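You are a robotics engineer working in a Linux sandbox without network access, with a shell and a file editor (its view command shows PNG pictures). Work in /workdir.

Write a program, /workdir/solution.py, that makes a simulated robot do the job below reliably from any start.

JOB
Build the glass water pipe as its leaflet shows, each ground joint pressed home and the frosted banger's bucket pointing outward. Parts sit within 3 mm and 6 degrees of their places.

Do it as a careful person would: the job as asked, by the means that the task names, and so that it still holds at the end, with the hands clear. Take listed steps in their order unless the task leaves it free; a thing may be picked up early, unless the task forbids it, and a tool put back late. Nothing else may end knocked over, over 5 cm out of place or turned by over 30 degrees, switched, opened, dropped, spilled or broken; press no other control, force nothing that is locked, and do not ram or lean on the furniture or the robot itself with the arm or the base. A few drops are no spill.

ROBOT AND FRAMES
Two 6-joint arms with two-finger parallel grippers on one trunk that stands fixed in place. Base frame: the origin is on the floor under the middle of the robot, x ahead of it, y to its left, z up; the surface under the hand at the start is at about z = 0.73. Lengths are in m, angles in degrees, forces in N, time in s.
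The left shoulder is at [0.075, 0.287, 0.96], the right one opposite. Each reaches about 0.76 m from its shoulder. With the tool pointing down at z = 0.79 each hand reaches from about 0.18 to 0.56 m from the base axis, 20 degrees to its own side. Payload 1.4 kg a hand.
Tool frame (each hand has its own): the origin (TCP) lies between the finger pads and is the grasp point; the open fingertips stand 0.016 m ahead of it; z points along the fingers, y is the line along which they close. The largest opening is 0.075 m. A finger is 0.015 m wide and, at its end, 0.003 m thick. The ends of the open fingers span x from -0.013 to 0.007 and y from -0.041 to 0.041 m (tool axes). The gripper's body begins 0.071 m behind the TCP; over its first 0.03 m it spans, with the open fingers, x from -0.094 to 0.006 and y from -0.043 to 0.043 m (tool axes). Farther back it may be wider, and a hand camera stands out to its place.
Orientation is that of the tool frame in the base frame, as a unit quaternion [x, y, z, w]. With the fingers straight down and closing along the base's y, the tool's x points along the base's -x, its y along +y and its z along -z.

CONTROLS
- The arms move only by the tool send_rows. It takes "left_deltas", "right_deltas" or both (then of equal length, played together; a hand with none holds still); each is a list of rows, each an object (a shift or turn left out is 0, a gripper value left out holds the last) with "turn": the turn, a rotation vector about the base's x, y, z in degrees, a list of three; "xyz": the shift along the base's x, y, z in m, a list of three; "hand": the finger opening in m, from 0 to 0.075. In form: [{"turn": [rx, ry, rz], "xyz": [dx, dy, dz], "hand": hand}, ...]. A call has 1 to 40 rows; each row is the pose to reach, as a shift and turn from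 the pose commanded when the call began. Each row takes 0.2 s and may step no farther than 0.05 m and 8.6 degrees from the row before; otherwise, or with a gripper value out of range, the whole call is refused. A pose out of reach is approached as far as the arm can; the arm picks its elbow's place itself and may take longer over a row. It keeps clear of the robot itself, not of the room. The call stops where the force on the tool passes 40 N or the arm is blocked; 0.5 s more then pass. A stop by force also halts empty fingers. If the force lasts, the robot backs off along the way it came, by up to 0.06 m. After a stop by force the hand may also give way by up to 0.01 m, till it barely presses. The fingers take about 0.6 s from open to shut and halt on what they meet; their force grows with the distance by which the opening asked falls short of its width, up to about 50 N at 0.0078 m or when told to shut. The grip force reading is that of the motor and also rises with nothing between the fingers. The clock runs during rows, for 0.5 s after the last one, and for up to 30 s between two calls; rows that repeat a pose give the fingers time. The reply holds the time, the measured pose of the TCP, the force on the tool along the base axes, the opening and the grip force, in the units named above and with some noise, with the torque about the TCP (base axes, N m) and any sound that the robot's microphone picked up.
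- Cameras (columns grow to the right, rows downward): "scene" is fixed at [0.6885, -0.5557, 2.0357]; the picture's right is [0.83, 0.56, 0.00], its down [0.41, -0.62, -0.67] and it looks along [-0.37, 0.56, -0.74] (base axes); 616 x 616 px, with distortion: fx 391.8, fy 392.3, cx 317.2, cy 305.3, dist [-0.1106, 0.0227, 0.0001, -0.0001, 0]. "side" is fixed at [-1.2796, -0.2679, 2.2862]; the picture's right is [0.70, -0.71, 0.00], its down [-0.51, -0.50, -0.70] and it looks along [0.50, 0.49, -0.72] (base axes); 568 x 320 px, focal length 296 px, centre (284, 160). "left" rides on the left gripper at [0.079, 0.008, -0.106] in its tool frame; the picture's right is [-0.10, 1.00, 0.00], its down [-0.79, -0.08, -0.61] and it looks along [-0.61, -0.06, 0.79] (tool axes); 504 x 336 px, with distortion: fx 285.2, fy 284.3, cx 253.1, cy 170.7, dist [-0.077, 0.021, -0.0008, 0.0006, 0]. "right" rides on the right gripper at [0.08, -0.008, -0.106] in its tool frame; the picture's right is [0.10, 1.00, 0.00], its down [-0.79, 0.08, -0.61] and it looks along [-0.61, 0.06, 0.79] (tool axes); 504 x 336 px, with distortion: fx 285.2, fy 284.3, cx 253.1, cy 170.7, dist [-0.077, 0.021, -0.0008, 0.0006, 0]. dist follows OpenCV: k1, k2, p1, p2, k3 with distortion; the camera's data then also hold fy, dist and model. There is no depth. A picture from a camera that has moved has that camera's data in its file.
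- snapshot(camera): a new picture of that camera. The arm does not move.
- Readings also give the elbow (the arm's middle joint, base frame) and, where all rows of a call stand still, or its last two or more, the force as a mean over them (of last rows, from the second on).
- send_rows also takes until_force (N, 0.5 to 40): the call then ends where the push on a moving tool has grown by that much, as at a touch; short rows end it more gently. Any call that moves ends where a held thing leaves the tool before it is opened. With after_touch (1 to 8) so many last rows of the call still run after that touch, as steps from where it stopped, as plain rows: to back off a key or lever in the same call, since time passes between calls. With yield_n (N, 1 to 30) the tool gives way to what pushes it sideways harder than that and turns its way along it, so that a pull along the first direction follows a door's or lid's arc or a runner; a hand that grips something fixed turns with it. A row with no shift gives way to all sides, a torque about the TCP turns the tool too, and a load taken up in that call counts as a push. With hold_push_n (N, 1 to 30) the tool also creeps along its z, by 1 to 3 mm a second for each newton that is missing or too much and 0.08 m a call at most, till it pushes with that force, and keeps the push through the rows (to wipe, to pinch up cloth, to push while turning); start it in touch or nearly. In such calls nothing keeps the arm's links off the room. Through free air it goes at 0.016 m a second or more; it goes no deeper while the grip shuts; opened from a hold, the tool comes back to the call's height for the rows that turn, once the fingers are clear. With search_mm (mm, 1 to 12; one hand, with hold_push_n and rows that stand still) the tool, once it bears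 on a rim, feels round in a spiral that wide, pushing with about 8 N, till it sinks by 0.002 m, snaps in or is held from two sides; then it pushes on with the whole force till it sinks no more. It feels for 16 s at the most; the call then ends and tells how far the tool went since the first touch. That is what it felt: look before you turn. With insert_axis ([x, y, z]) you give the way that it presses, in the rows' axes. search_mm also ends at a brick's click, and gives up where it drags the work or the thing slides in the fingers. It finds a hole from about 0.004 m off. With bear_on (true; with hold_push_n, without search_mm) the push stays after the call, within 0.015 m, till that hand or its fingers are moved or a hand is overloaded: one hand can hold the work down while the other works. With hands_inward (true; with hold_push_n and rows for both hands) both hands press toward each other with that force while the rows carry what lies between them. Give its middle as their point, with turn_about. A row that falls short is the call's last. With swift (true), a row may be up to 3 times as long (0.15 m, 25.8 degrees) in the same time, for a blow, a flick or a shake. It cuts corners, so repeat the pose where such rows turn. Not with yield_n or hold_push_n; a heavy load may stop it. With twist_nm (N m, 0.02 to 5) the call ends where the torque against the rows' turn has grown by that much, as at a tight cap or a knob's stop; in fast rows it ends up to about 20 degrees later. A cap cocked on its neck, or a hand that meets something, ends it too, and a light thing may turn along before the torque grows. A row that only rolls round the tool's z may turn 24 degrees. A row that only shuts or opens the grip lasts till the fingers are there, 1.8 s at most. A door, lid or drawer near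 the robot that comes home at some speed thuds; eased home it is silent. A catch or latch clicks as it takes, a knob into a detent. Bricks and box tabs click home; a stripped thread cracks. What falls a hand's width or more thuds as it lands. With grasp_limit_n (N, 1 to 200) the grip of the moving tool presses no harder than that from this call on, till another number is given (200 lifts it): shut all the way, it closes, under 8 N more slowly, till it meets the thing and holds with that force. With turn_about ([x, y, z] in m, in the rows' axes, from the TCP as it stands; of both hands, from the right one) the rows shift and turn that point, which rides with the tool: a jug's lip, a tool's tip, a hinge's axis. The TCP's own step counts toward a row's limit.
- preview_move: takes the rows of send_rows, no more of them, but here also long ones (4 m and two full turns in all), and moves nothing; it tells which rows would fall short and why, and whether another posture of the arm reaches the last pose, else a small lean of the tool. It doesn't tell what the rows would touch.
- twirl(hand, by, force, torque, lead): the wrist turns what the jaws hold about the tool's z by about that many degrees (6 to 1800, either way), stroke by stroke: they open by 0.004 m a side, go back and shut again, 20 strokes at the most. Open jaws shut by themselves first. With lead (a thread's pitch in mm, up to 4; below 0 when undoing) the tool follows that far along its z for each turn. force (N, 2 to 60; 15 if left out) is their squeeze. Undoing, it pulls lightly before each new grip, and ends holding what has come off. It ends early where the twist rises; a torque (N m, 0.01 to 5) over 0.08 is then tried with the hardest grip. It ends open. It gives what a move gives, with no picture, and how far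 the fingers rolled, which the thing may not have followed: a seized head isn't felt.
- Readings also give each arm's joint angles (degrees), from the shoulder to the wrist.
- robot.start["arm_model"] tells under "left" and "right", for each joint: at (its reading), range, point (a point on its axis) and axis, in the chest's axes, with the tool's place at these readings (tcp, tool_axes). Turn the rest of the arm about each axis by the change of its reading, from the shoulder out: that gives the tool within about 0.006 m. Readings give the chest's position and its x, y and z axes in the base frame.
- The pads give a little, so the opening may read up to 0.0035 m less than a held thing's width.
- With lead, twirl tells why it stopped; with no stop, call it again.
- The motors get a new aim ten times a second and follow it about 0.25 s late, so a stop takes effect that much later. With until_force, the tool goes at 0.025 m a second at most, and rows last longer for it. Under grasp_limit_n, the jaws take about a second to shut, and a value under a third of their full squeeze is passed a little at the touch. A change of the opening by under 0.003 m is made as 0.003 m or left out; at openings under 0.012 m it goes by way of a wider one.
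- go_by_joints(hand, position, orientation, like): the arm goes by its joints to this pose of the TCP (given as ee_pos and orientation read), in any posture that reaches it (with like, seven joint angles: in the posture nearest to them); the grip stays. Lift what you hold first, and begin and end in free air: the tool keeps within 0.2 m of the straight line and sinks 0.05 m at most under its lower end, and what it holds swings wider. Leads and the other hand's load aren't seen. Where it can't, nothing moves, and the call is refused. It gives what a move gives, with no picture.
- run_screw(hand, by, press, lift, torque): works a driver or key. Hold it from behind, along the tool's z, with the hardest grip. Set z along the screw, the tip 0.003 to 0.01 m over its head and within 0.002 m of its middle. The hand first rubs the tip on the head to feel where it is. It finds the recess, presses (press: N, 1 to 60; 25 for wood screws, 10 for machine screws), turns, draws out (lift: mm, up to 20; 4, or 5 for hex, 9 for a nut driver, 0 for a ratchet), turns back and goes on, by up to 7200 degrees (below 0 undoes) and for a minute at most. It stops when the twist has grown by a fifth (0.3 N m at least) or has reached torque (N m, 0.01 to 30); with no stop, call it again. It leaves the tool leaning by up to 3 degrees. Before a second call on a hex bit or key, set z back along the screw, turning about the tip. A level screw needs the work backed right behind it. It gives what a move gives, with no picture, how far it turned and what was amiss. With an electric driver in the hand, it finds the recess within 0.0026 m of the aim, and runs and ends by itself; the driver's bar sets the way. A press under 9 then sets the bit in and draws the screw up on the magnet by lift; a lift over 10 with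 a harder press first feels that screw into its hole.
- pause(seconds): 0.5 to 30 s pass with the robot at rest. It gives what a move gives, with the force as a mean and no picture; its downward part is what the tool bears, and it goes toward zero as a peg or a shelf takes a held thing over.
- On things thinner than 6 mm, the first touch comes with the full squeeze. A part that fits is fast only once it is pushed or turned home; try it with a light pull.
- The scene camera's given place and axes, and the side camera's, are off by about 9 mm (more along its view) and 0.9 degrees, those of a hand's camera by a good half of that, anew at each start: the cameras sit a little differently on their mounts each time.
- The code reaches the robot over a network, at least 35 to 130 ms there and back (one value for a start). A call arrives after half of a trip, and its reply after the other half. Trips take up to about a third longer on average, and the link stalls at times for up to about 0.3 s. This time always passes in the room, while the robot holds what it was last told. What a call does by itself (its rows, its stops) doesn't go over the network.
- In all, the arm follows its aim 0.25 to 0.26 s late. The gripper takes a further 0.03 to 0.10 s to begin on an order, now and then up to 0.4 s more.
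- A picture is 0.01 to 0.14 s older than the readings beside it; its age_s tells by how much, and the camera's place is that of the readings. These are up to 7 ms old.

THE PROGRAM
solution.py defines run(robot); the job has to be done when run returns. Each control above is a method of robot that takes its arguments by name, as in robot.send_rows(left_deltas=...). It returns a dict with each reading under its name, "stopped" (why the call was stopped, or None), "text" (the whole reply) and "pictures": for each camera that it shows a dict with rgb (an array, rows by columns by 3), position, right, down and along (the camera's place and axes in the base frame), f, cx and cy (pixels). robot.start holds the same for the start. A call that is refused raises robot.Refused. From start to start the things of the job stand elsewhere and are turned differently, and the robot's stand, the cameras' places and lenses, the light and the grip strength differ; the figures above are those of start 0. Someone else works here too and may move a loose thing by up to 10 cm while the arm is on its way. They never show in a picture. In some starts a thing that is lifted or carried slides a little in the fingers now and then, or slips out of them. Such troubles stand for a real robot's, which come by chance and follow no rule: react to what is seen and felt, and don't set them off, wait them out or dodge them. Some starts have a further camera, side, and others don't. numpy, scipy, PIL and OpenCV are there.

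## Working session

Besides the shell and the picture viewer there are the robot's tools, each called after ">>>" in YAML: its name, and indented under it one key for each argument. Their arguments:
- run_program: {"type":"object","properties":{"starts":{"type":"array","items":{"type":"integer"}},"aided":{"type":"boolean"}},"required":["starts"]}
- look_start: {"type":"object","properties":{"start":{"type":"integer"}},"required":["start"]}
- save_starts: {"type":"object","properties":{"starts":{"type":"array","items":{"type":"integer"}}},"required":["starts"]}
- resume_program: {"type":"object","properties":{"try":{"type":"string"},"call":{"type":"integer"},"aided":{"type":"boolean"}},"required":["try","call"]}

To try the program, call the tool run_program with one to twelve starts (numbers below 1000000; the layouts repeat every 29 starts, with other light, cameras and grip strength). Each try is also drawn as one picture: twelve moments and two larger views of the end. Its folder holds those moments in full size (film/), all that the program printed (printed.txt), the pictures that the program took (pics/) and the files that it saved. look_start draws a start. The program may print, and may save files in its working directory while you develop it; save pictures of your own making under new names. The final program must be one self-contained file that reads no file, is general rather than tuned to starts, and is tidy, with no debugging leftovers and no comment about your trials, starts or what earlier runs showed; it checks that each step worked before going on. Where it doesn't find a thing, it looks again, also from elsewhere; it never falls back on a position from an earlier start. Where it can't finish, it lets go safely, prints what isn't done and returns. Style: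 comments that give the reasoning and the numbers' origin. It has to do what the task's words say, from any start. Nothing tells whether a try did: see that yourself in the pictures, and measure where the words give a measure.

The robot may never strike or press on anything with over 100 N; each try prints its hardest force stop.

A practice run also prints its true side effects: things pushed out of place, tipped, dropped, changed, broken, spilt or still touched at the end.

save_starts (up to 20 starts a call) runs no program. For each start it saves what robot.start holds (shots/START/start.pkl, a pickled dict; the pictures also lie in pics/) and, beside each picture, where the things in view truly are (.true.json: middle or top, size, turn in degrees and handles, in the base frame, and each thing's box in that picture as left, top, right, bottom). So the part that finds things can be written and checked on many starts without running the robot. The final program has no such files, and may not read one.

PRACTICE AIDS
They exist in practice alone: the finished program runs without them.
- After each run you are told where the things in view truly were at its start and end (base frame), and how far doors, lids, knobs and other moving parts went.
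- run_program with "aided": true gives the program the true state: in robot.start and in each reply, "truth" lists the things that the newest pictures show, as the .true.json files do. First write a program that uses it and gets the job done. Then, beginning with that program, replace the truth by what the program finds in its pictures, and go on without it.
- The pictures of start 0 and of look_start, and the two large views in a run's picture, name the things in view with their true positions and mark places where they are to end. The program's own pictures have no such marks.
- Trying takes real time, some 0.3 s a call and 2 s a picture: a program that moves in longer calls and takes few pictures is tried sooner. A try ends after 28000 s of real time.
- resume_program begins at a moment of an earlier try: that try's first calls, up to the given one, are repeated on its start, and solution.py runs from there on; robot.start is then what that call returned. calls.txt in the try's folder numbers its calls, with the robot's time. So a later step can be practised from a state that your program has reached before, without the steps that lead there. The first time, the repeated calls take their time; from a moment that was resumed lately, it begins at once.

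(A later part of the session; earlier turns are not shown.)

View /tmp/a.png

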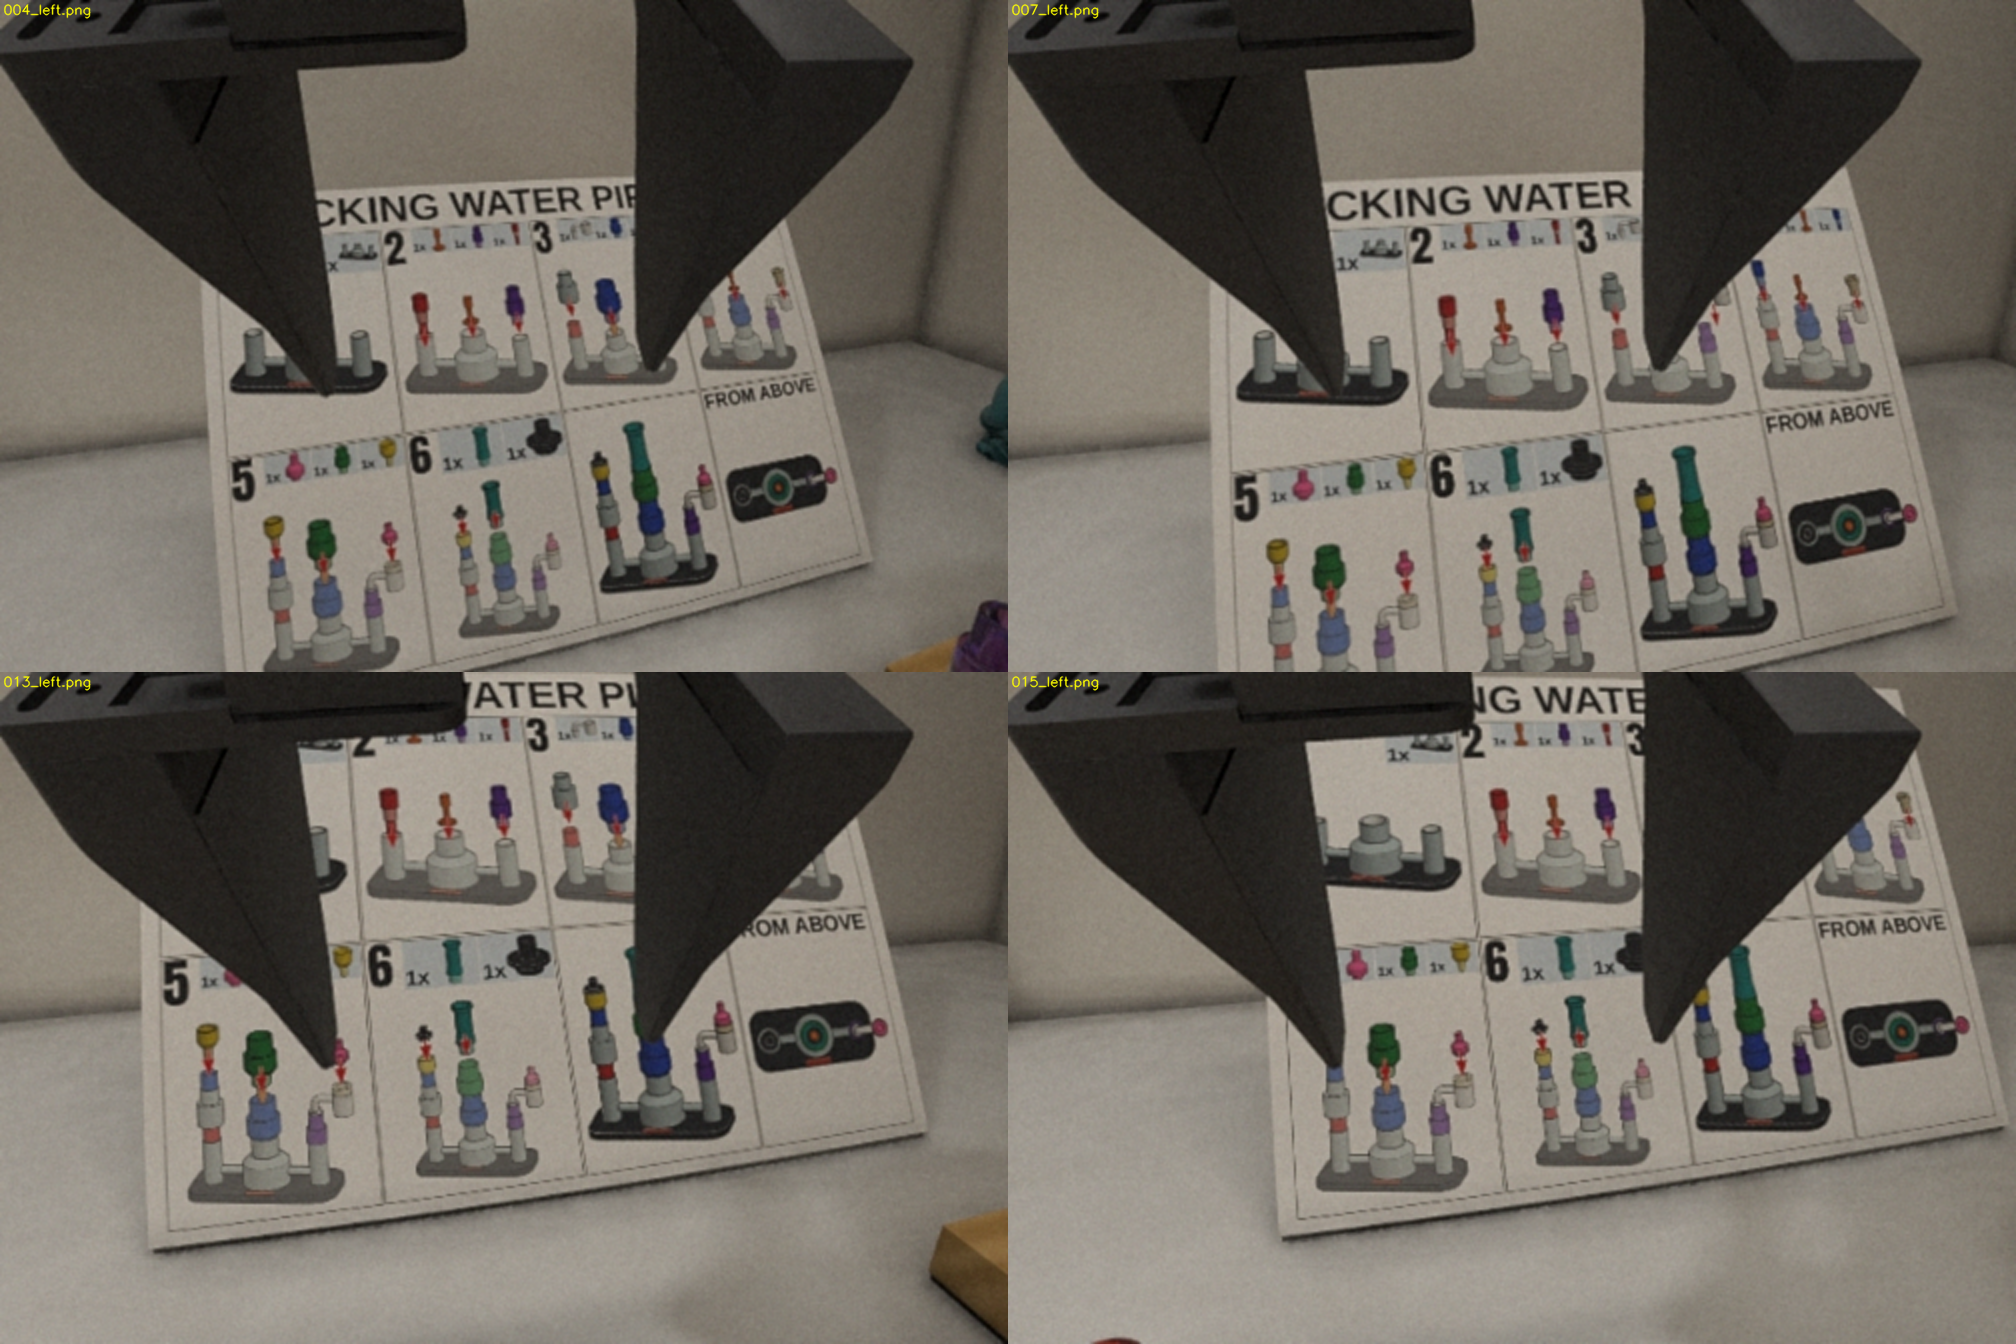

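```bash
cd /workdir; cat > e2.py <<'E'
def run(robot):
    d=Dev(robot)
    def go(h,p,az,pi,tag=''):
        m=margin(ik(h,np.array(p),tool(az,pi)))
        if m<3: print('skip',h,p,az,pi,m);return
        t=time.time();r=d.move(h,p,tool(az,pi));t1=time.time();d.snap(h,tag);print(h,p,r[h+'_ee_pos'],round(t1-t,2),round(time.time()-t1,2),r['clock'])
    for h,s,yr in(('left',1,.267),('right',-1,-.233)):
        for p,az,pi in[((.40,yr,.98),0,-10),((.44,yr,.92),0,0),((.47,yr,.88),0,10),((.50,yr,.87),0,25),((.53,yr-.06*s,.87),-10*s,25),((.53,yr+.06*s,.87),0,25),((.44,yr+.06*s,.85),0,20),((.44,yr-.06*s,.85),0,20),((.39,yr,.80),0,35),((.39,yr-.06*s,.80),0,35),((.39,yr-.06*s,.88),0,35),
                       ((.44,.02+.06*s,.90),-30*s,15),((.48,.02+.02*s,.87),-30*s,25),((.49,.02+.085*s,.85),-25*s,30),((.45,.02+.02*s,.83),0,35),((.40,.02+.02*s,.80),0,45),((.40,.02+.04*s,.92),0,30),((.33,.3*s,.98),0,0)]:
            go(h,p,az,pi)
    go('left',(.40,.12,.95),0,0)
    go('right',(.38,-.12,.90),80,50)
    go('right',(.33,-.05,.97),80,60)
    go('left',(.42,.12,.97),60,30)
    d.snap('right');d.snap('scene')
    d.save()
E
./mk.sh e2.py
```

```text
(no output)
```

>>> run_program:
  starts: [10]

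```text
start 10: the program ran to its end; ended at 56 s after 78 calls; force stops 0; side effects: none; picture: runs/006_start10/film.png
truly, at the start (base frame, m): honeycomb diffuser middle [0.422, 0.194, 0.757], turned -85.0 degrees; honeycomb diffuser middle [0.451, -0.303, 0.757], turned -88.0 degrees; banger liner middle [0.445, -0.167, 0.752], turned -88.0 degrees; bubble cap middle [0.448, -0.235, 0.771], turned -88.0 degrees; bowl lid middle [0.416, 0.261, 0.764], turned -85.0 degrees; long downstem middle [0.546, 0.205, 0.774], turned -85.0 degrees; reclaim catcher middle [0.569, -0.162, 0.771], turned -88.0 degrees; blue chamber middle [0.575, -0.298, 0.778], turned -88.0 degrees; small ash catcher middle [0.539, 0.273, 0.777], turned -85.0 degrees; frosted banger middle [0.508, -0.19, 0.765], turned -88.0 degrees; short downstem middle [0.484, 0.199, 0.766], turned -85.0 degrees; green chamber middle [0.533, 0.34, 0.778], turned -85.0 degrees; round bowl middle [0.478, 0.267, 0.762], turned -85.0 degrees; straight mouthpiece middle [0.572, -0.23, 0.787], turned -88.0 degrees; first bamboo rack middle [0.478, 0.267, 0.744], turned -85.0 degrees; second bamboo rack middle [0.51, -0.233, 0.744], turned -88.0 degrees
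truly, at the end (base frame, m): honeycomb diffuser middle [0.422, 0.194, 0.757], turned -85.0 degrees; honeycomb diffuser middle [0.451, -0.303, 0.757], turned -88.0 degrees; bubble cap middle [0.448, -0.235, 0.771], turned -88.0 degrees; bowl lid middle [0.416, 0.261, 0.764], turned -85.0 degrees; long downstem middle [0.546, 0.205, 0.774], turned -85.0 degrees; blue chamber middle [0.575, -0.298, 0.778], turned -88.0 degrees; small ash catcher middle [0.539, 0.273, 0.777], turned -85.0 degrees; frosted banger middle [0.508, -0.19, 0.765], turned -88.0 degrees; short downstem middle [0.484, 0.199, 0.766], turned -85.0 degrees; green chamber middle [0.533, 0.34, 0.778], turned -85.0 degrees; round bowl middle [0.478, 0.267, 0.762], turned -85.0 degrees; straight mouthpiece middle [0.572, -0.23, 0.787], turned -88.0 degrees; pipe base middle [0.498, 0.02, 0.772], turned -90.0 degrees; first bamboo rack middle [0.478, 0.267, 0.744], turned -85.0 degrees; second bamboo rack middle [0.51, -0.233, 0.744], turned -88.0 degrees; pipe leaflet middle [0.776, -0.005, 0.863], turned -90.0 degrees
.82 0.8 4.3
left (0.53, 0.20700000000000002, 0.87) [0.5297, 0.2113, 0.8711] 0.84 1.04 5.4
left (0.53, 0.327, 0.87) [0.5283, 0.3279, 0.867] 1.2 0.83 6.7
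left (0.44, 0.327, 0.85) [0.439, 0.3263, 0.849] 1.01 0.86 7.9
left (0.44, 0.20700000000000002, 0.85) [0.4391, 0.2088, 0.8512] 0.85 0.75 9.2
left (0.39, 0.267, 0.8) [0.3904, 0.2654, 0.7993] 1.71 1.23 10.7
left (0.39, 0.20700000000000002, 0.8) [0.3907, 0.2076, 0.8006] 0.7 0.7 11.8
left (0.39, 0.20700000000000002, 0.88) [0.3903, 0.2073, 0.877] 0.82 0.7 12.8
left (0.44, 0.08, 0.9) [0.4396, 0.0824, 0.9023] 1.31 0.83 14.7
left (0.48, 0.04, 0.87) [0.48, 0.0419, 0.8746] 0.7 1.08 15.8
left (0.49, 0.10500000000000001, 0.85) [0.4887, 0.1053, 0.8493] 0.75 0.75 16.8
left (0.45, 0.04, 0.83) [0.4523, 0.0411, 0.8328] 1.63 0.88 18.3
left (0.4, 0.04, 0.8) [0.4017, 0.0395, 0.8007] 1.24 1.05 19.5
left (0.4, 0.06, 0.92) [0.3983, 0.06, 0.9148] 1.45 1.3 20.9
left (0.33, 0.3, 0.98) [0.3286, 0.299, 0.979] 2.41 0.99 23.0
skip right (0.4, -0.233, 0.98) 0 -10 -7.239808898862321
right (0.44, -0.233, 0.92) [0.4408, -0.234, 0.9223] 2.01 0.95 25.2
right (0.47, -0.233, 0.88) [0.4708, -0.2332, 0.8799] 1.28 1.22 26.4
right (0.5, -0.233, 0.87) [0.5008, -0.2337, 0.868] 0.89 0.86 27.7
right (0.53, -0.17300000000000001, 0.87) [0.5294, -0.1761, 0.8708] 0.98 0.82 28.8
right (0.53, -0.29300000000000004, 0.87) [0.5286, -0.2911, 0.868] 1.32 0.94 30.2
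right (0.44, -0.29300000000000004, 0.85) [0.4397, -0.2927, 0.8496] 1.44 1.24 31.5
right (0.44, -0.17300000000000001, 0.85) [0.4393, -0.1736, 0.8499] 1.22 0.97 33.0
right (0.39, -0.233, 0.8) [0.3886, -0.232, 0.7989] 1.12 0.88 34.2
right (0.39, -0.17300000000000001, 0.8) [0.3889, -0.1739, 0.8006] 0.91 0.9 35.3
right (0.39, -0.17300000000000001, 0.88) [0.3893, -0.1735, 0.8756] 1.04 0.87 36.4
right (0.44, -0.039999999999999994, 0.9) [0.4405, -0.0418, 0.9006] 1.69 1.41 38.3
right (0.48, 0.0, 0.87) [0.48, -0.0004, 0.8747] 0.73 0.84 39.3
right (0.49, -0.065, 0.85) [0.4909, -0.0644, 0.8484] 0.8 0.78 40.4
right (0.45, 0.0, 0.83) [0.4496, -0.0015, 0.832] 1.44 0.89 42.0
right (0.4, 0.0, 0.8) [0.4027, 0.0003, 0.7982] 1.07 0.93 43.0
right (0.4, -0.02, 0.92) [0.3981, -0.0203, 0.9148] 1.76 1.33 44.5
right (0.33, -0.3, 0.98) [0.3293, -0.3002, 0.9803] 2.68 0.9 46.8
left (0.4, 0.12, 0.95) [0.3986, 0.1201, 0.9503] 1.26 1.02 48.6
right (0.38, -0.12, 0.9) [0.3795, -0.1224, 0.9007] 4.01 1.39 52.0
right (0.33, -0.05, 0.97) [0.3322, -0.0516, 0.9699] 1.18 0.87 53.4
left (0.42, 0.12, 0.97) [0.4198, 0.1209, 0.9712] 2.76 0.93 56.1
```

```bash
cd /workdir; f=(runs/006_start10/pics/0[0-9][0-9]_left.png); echo ${#f[@]}; python3 mont.py 3 1.33 1 ${f[@]:1:12}
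```

```text
20
```

View /tmp/a.png

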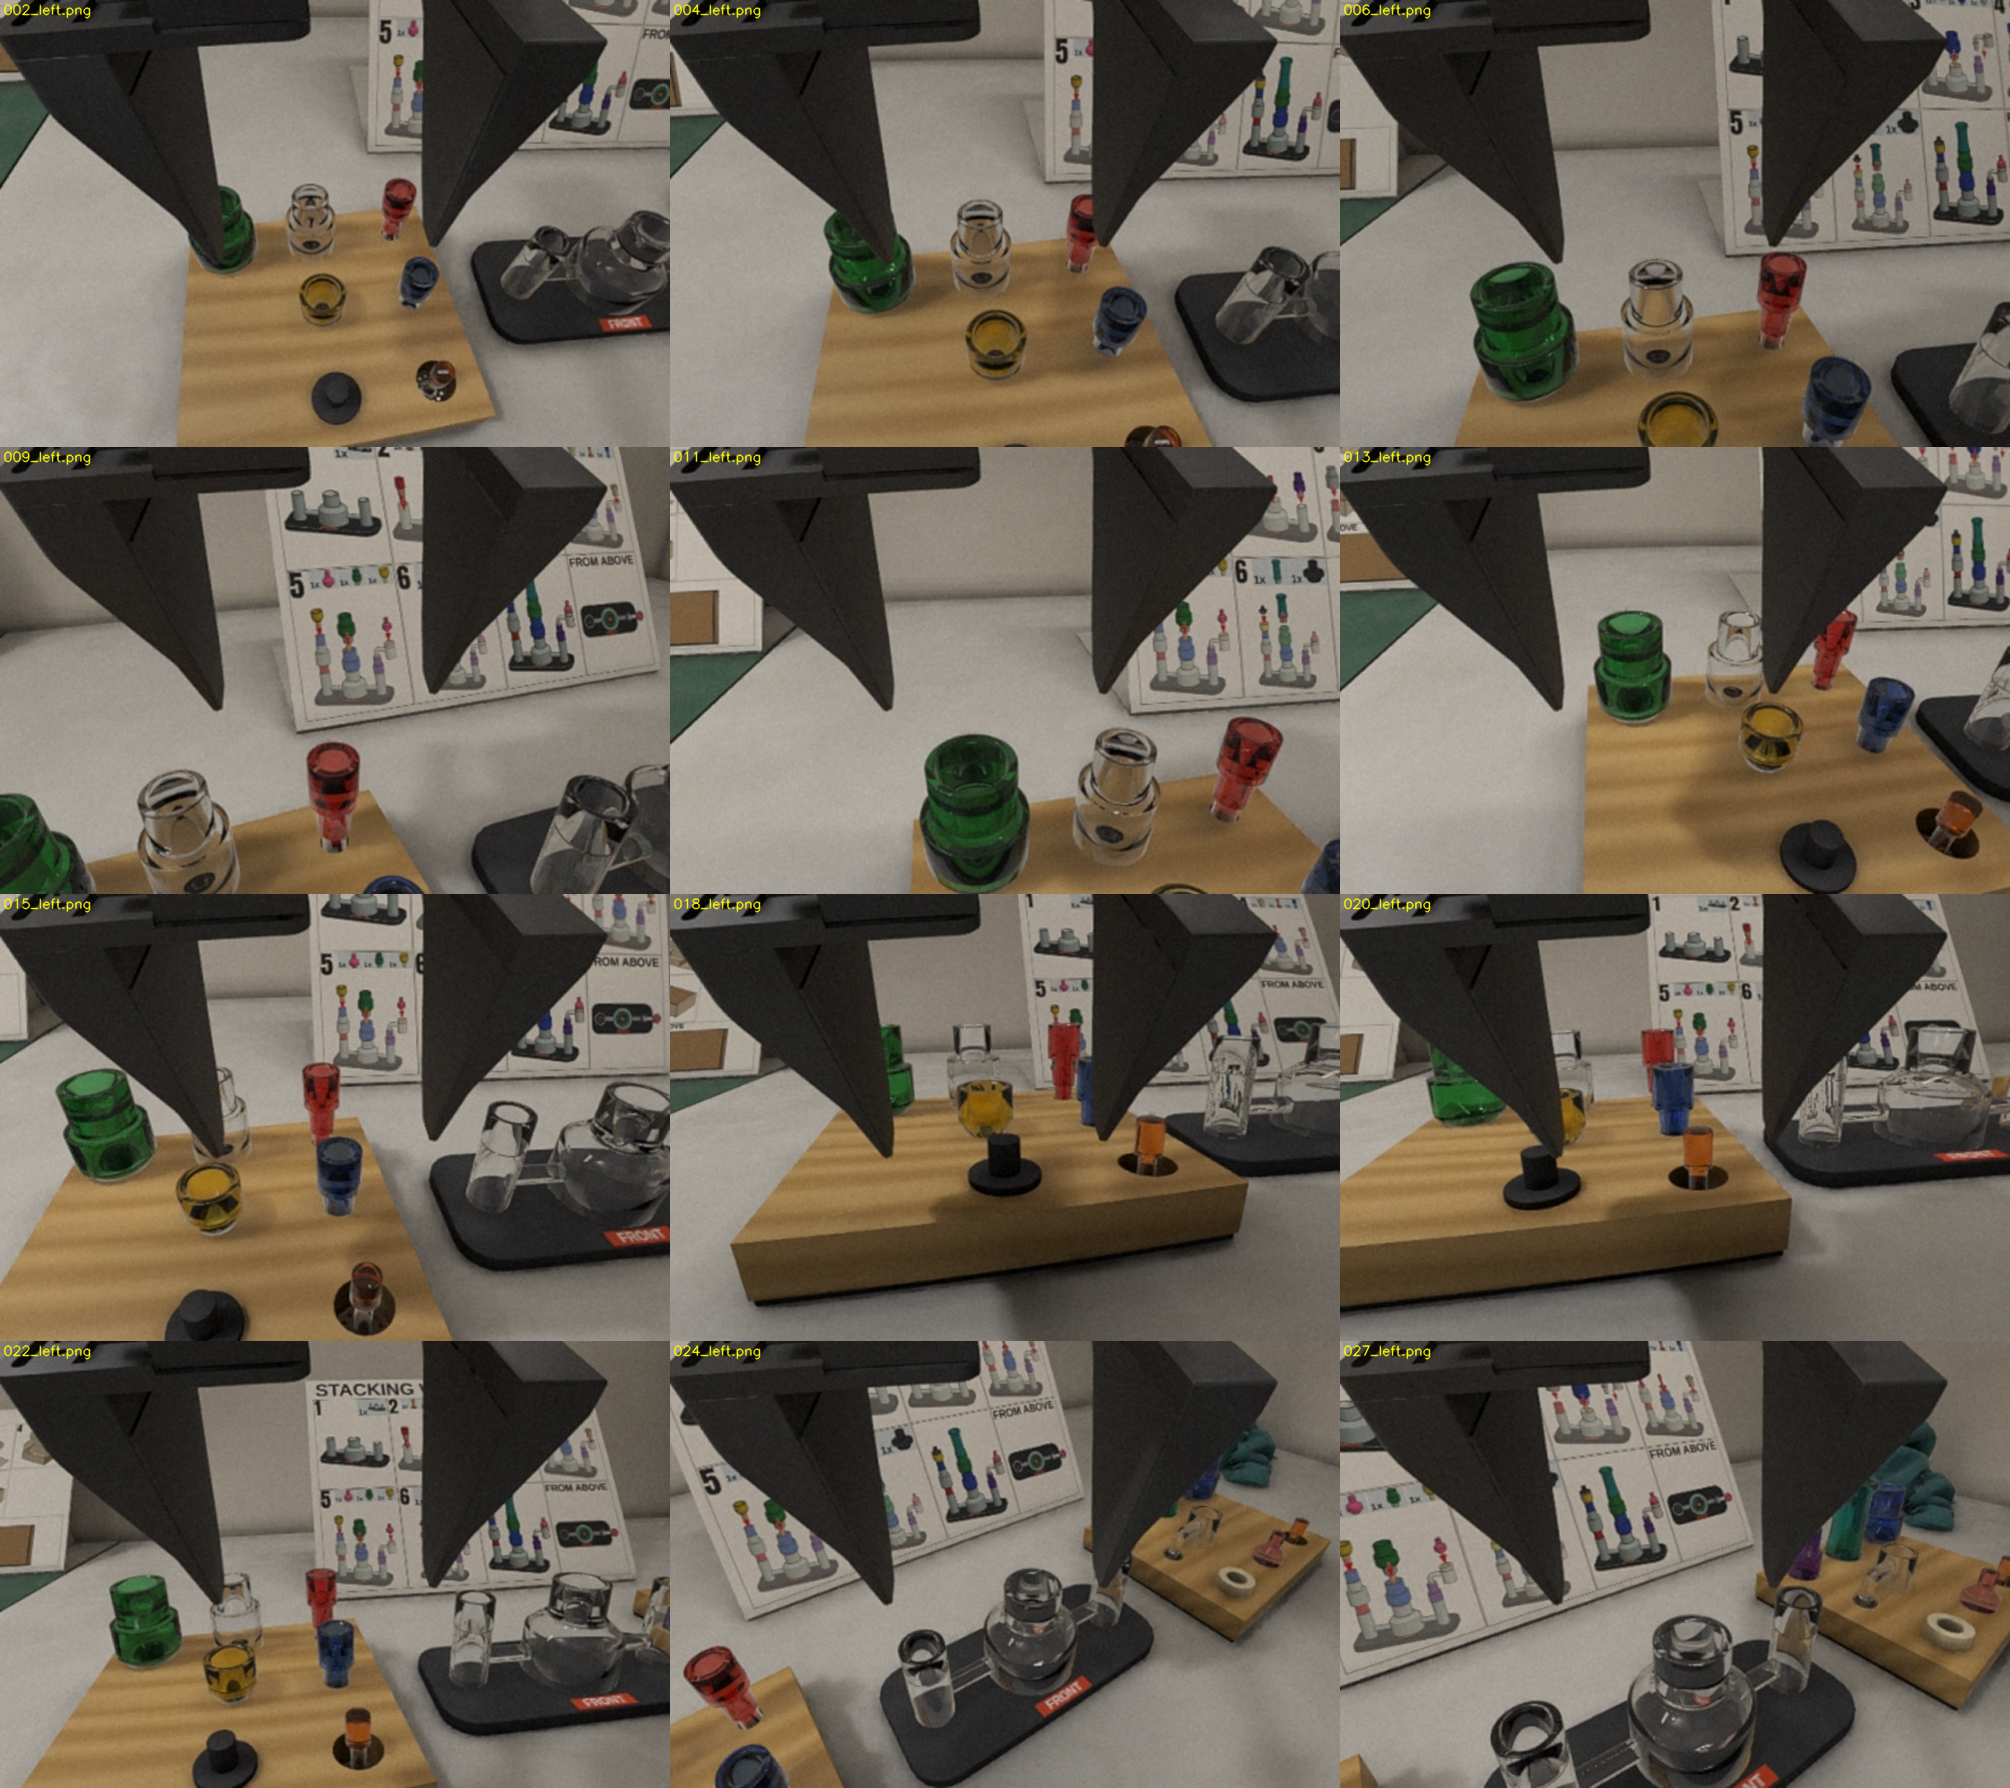

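```bash
cd /workdir; f=(runs/006_start10/pics/0[0-9][0-9]_right.png); g=(runs/006_start10/pics/0[0-9][0-9]_left.png);  echo ${#f[@]}; python3 mont.py 3 1.33 1 ${f[1]} ${f[3]} ${f[6]} ${f[7]} ${f[8]} ${f[9]} ${f[14]} ${g[15]} ${f[18]} ${f[19]} ${f[20]} ${g[14]}
```

```text
21
```

View /tmp/a.png

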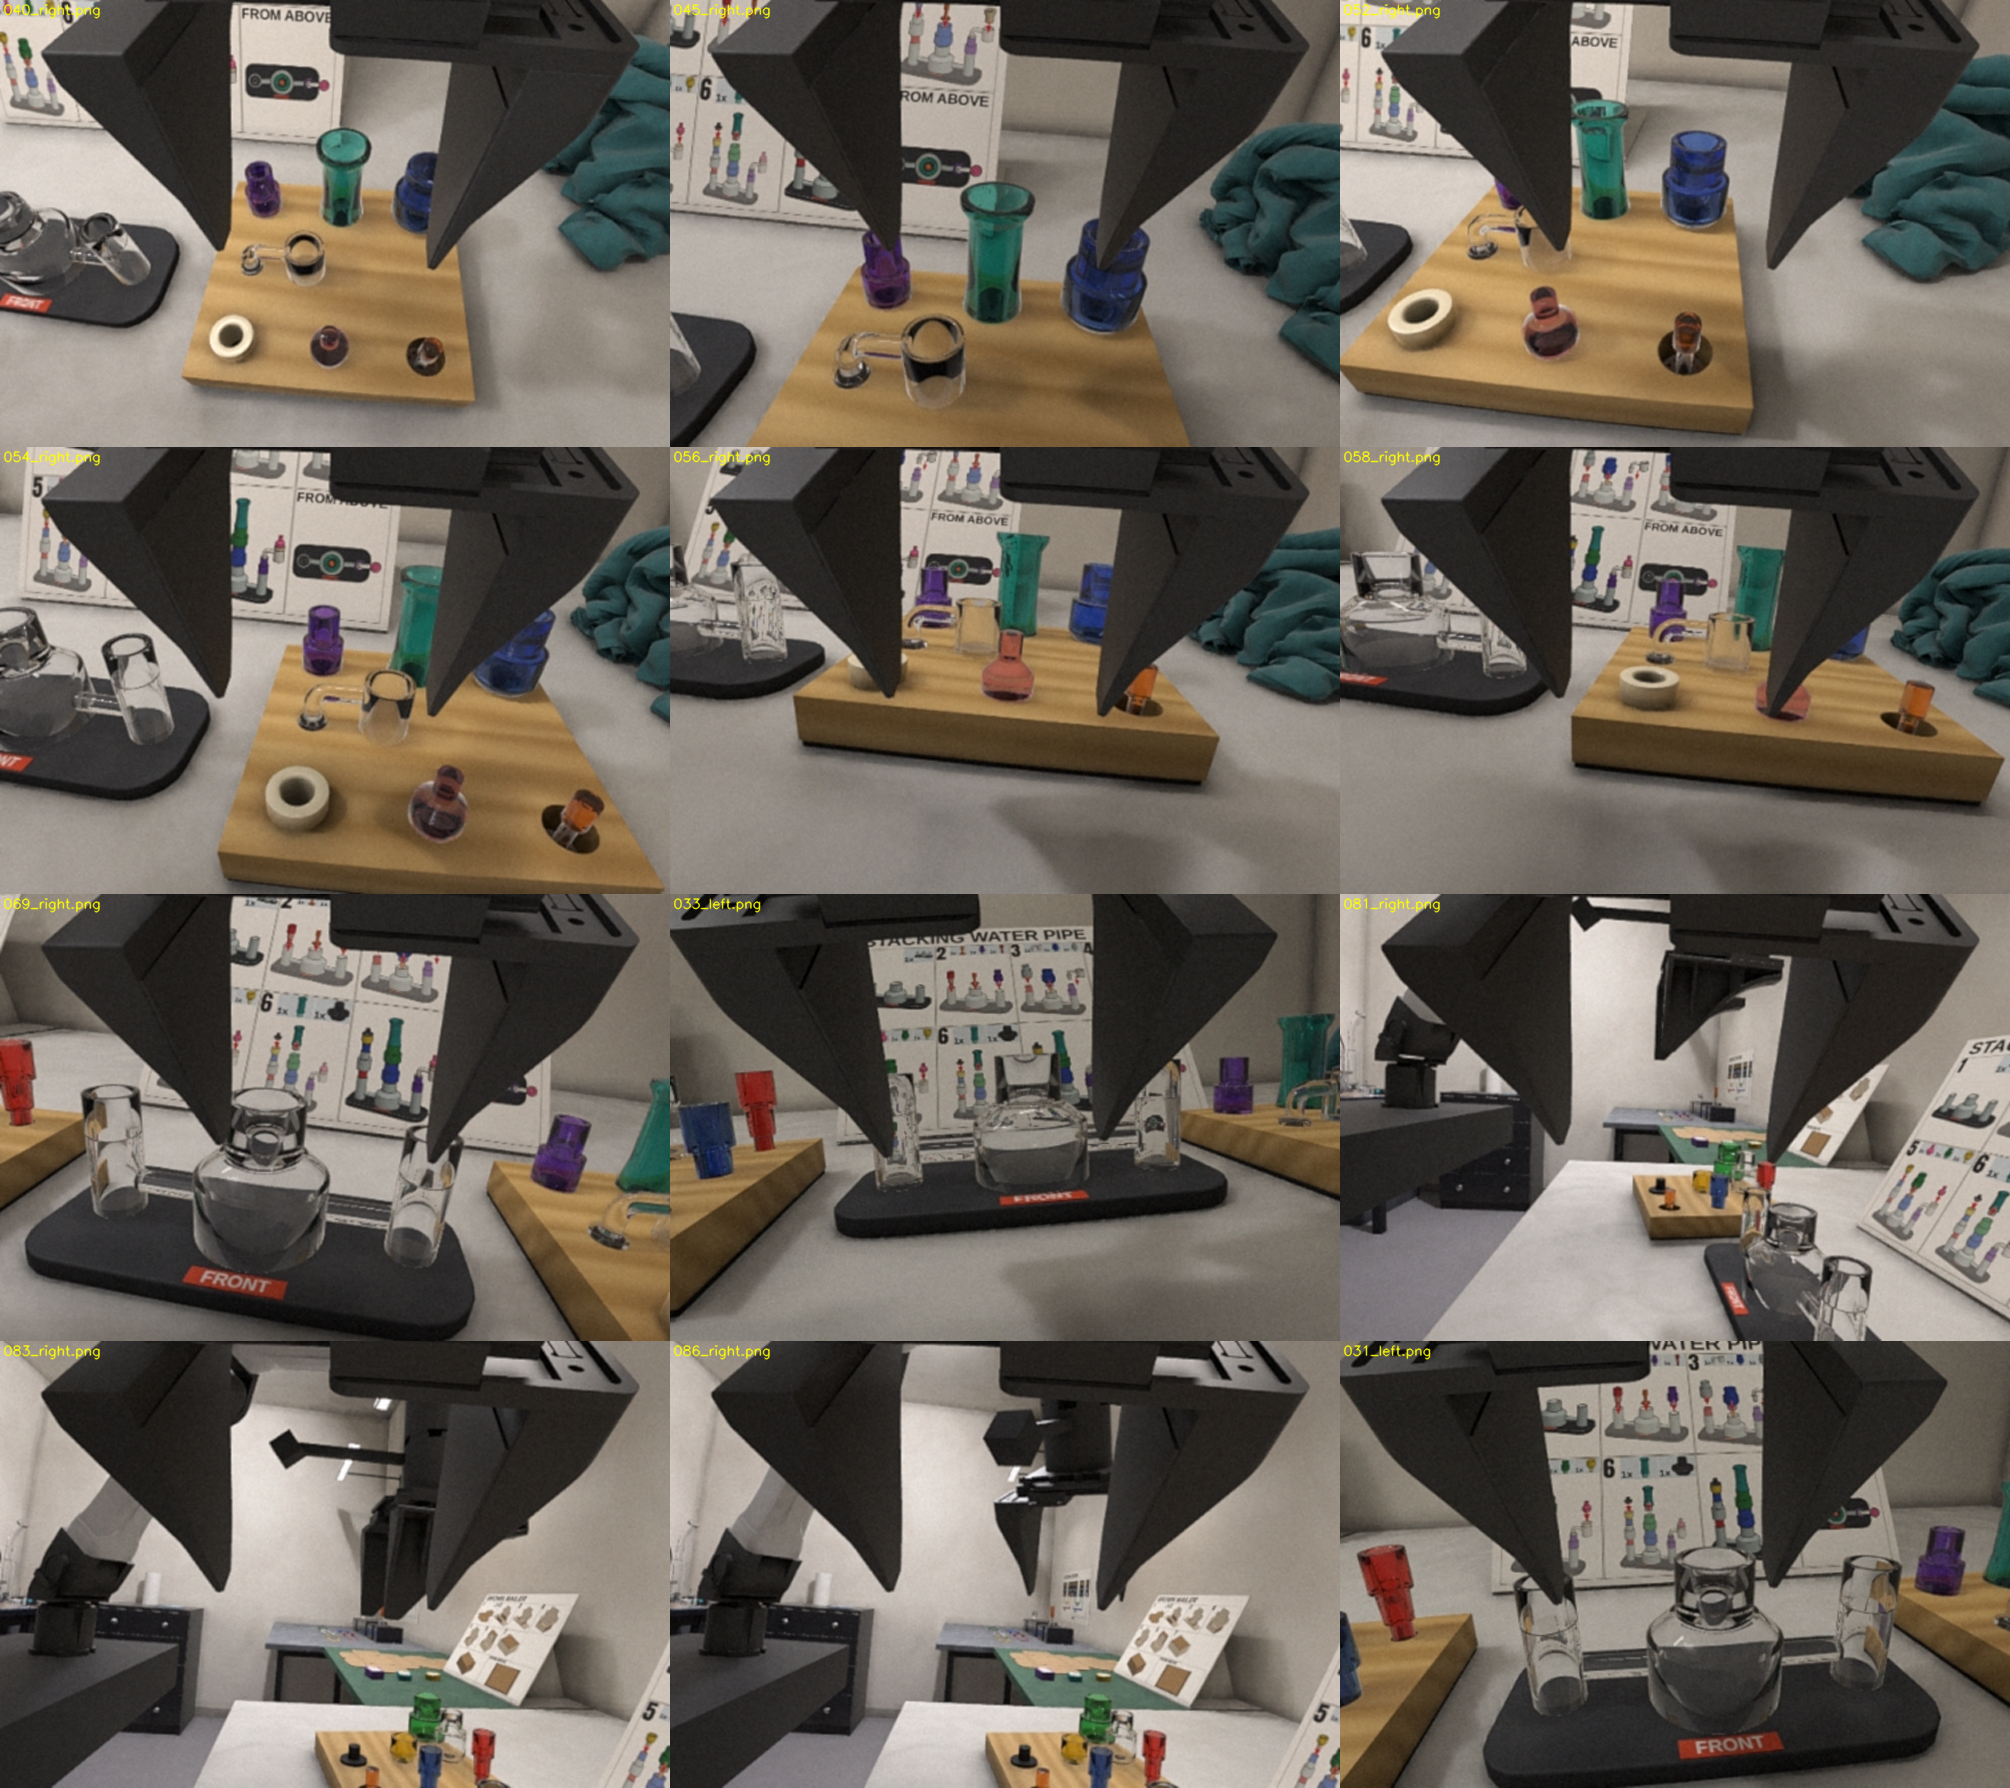

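```bash
cd /workdir; cat > geo0.py <<'E'
import numpy as np,cv2,pickle
from scipy.spatial.transform import Rotation as R
from scipy.ndimage import map_coordinates
np.set_printoptions(precision=4,suppress=True,linewidth=170)
def T4(M=np.eye(3),p=(0,0,0)):
    T=np.eye(4);T[:3,:3]=M;T[:3,3]=p;return T
def Tz(yaw,p): return T4(R.from_euler('z',yaw,degrees=True).as_matrix(),p)
def ap(T,X): return X@T[:3,:3].T+T[:3,3]
def inv(T): return T4(T[:3,:3].T,-T[:3,:3].T@T[:3,3])
def ex(v): return T4(R.from_rotvec(v[3:6]).as_matrix(),v[:3])
def lg(T): return np.r_[T[:3,3],R.from_matrix(T[:3,:3]).as_rotvec()]
def campose(p):
    M=np.c_[p['right'],p['down'],p['along']];u,_,v=np.linalg.svd(M);return T4(u@v,p['position'])
def proj(p,Xc):
    z=np.maximum(Xc[...,2],1e-3);x=Xc[...,0]/z;y=Xc[...,1]/z;k=p.get('dist',np.zeros(5));r2=np.minimum(x*x+y*y,2.5)
    g=1+k[0]*r2+k[1]*r2*r2+k[4]*r2**3
    return np.stack([p['f']*(x*g+2*k[2]*x*y+k[3]*(r2+2*x*x))+p['cx'],p.get('fy',p['f'])*(y*g+k[2]*(r2+2*y*y)+2*k[3]*x*y)+p['cy']],-1)
def sample(img,uv):
    return cv2.remap(img,uv[...,0].astype('f'),uv[...,1].astype('f'),cv2.INTER_LINEAR,borderMode=cv2.BORDER_REPLICATE)
def rrect(a,b,r,n=160):
    """rounded rectangle half sizes a,b: points and outward normals"""
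    P=[];N=[]
    for k,(sx,sy) in enumerate([(1,1),(-1,1),(-1,-1),(1,-1)]):
        if r>1e-3:
            t=(k+(np.arange(8)+.5)/8)*np.pi/2;nn=np.c_[np.cos(t),np.sin(t)];P.append(nn*r+[sx*(a-r),sy*(b-r)]);N.append(nn)
        m=30;u=(np.arange(m)+.5)/m*2-1
        if k%2==0: P.append(np.c_[u*(a-r),np.full(m,sy*b)]);N.append(np.tile([0,sy],(m,1)))
        else: P.append(np.c_[np.full(m,sx*a),u*(b-r)]);N.append(np.tile([sx,0],(m,1)))
    return np.vstack(P),np.vstack(N).astype(float)
def slab(a,b,r,z0,z1,C):
    """outline of a slab seen from C (body frame): points, outward directions, kind 0 top far,1 top near,2 bottom near"""
    P,N=rrect(a,b,r);near=((C[:2]-P)*N).sum(1)>0;o=np.zeros((len(P),1))
    X=np.r_[np.c_[P,o+z1],np.c_[P,o+z0]];Tn=np.tile(np.c_[-N[:,1],N[:,0],o],(2,1));out=np.r_[np.c_[N,o+1],np.c_[N,o-1]]
    kind=np.r_[near*1,np.where(near,2,-1)]
    return X,Tn,out,kind
def normals(p,T,X,Tn,out):
    u=proj(p,ap(T,X));t=proj(p,ap(T,X+1e-4*Tn))-u;n=np.c_[-t[:,1],t[:,0]];n/=np.linalg.norm(n,axis=1)[:,None]+1e-12
    s=((proj(p,ap(T,X+1e-4*out))-u)*n).sum(1);return u,n*np.where(s<0,-1,1)[:,None]
def snaps(run):
    L=pickle.load(open(f'runs/{run}/log.pkl','rb'));o=[]
    for e in L:
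        if e['kind']=='snap' and e['h'] in('left','right'):
            p=dict(e['r']['pictures'][e['h']]);p['h']=e['h'];p['read']=e['read'];p['cmd']=e['cmd'][e['h']];p['tag']=e.get('tag');p['truth']=e['r'].get('truth');o.append(p)
    return o
E
cat > t1.py <<'E'
from geo0 import *
from mont import mont
S=snaps('006_start10')
B={'r1':Tz(-85,(.478,.267,.73)),'r2':Tz(-88,(.51,-.233,.73)),'b':Tz(-90,(.498,.02,.73))}
G={'r1':(.1,.09,0,.002,.029),'r2':(.1,.09,0,.002,.029),'b':(.11,.048,.025,0,.012)}
ims=[]
for i in(0,7,11,14,18,25):
    p=S[i];im=p['rgb'][...,::-1].copy();Tc=campose(p)
    for k in B:
        T=inv(Tc)@B[k];X,Tn,out,kind=slab(*G[k],inv(T)[:3,3]);Xc=ap(T,X)
        for u in proj(p,Xc[(kind>=0)&(Xc[:,2]>.02)]): cv2.circle(im,tuple(np.round(u).astype(int).tolist()),1,(0,255,0),-1)
    ims.append(im)
mont(ims,3,flip=True)
p=S[0];print({k:v for k,v in p.items() if k not in('rgb','read')})
for p in S[:3]+S[20:22]:
    h=p['h'];Tt=T4(R.from_quat(p['read'][h+'_orientation']).as_matrix(),p['read'][h+'_ee_pos']);print(lg(inv(Tt)@campose(p)))
E
python3 t1.py
```

```text
{'position': array([0.3572, 0.2765, 1.0263]), 'right': array([ 0.0961,  0.9954, -0.0002]), 'down': array([ 0.7852, -0.0757,  0.6146]), 'along': array([ 0.6118, -0.0592, -0.7888]), 'f': 285.2, 'cx': 253.1, 'cy': 170.7, 'fy': 284.3, 'dist': array([-0.077 ,  0.021 , -0.0008,  0.0006,  0.    ]), 'model': 'radial', 'age_s': 0.028, 'h': 'left', 'cmd': (array([0.44 , 0.267, 0.92 ]), array([[-1.,  0.,  0.],
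       [ 0.,  1.,  0.],
       [ 0.,  0., -1.]])), 'tag': '', 'truth': None}
[ 0.0792  0.0074 -0.107  -0.4968 -0.5458  1.6029]
[ 0.0789  0.0078 -0.107  -0.4968 -0.5441  1.602 ]
[ 0.0797  0.0075 -0.1067 -0.4993 -0.545   1.601 ]
[ 0.0799 -0.0072 -0.1062 -0.5343 -0.4799  1.4166]
[ 0.0802 -0.0075 -0.106  -0.5331 -0.4828  1.4161]
```

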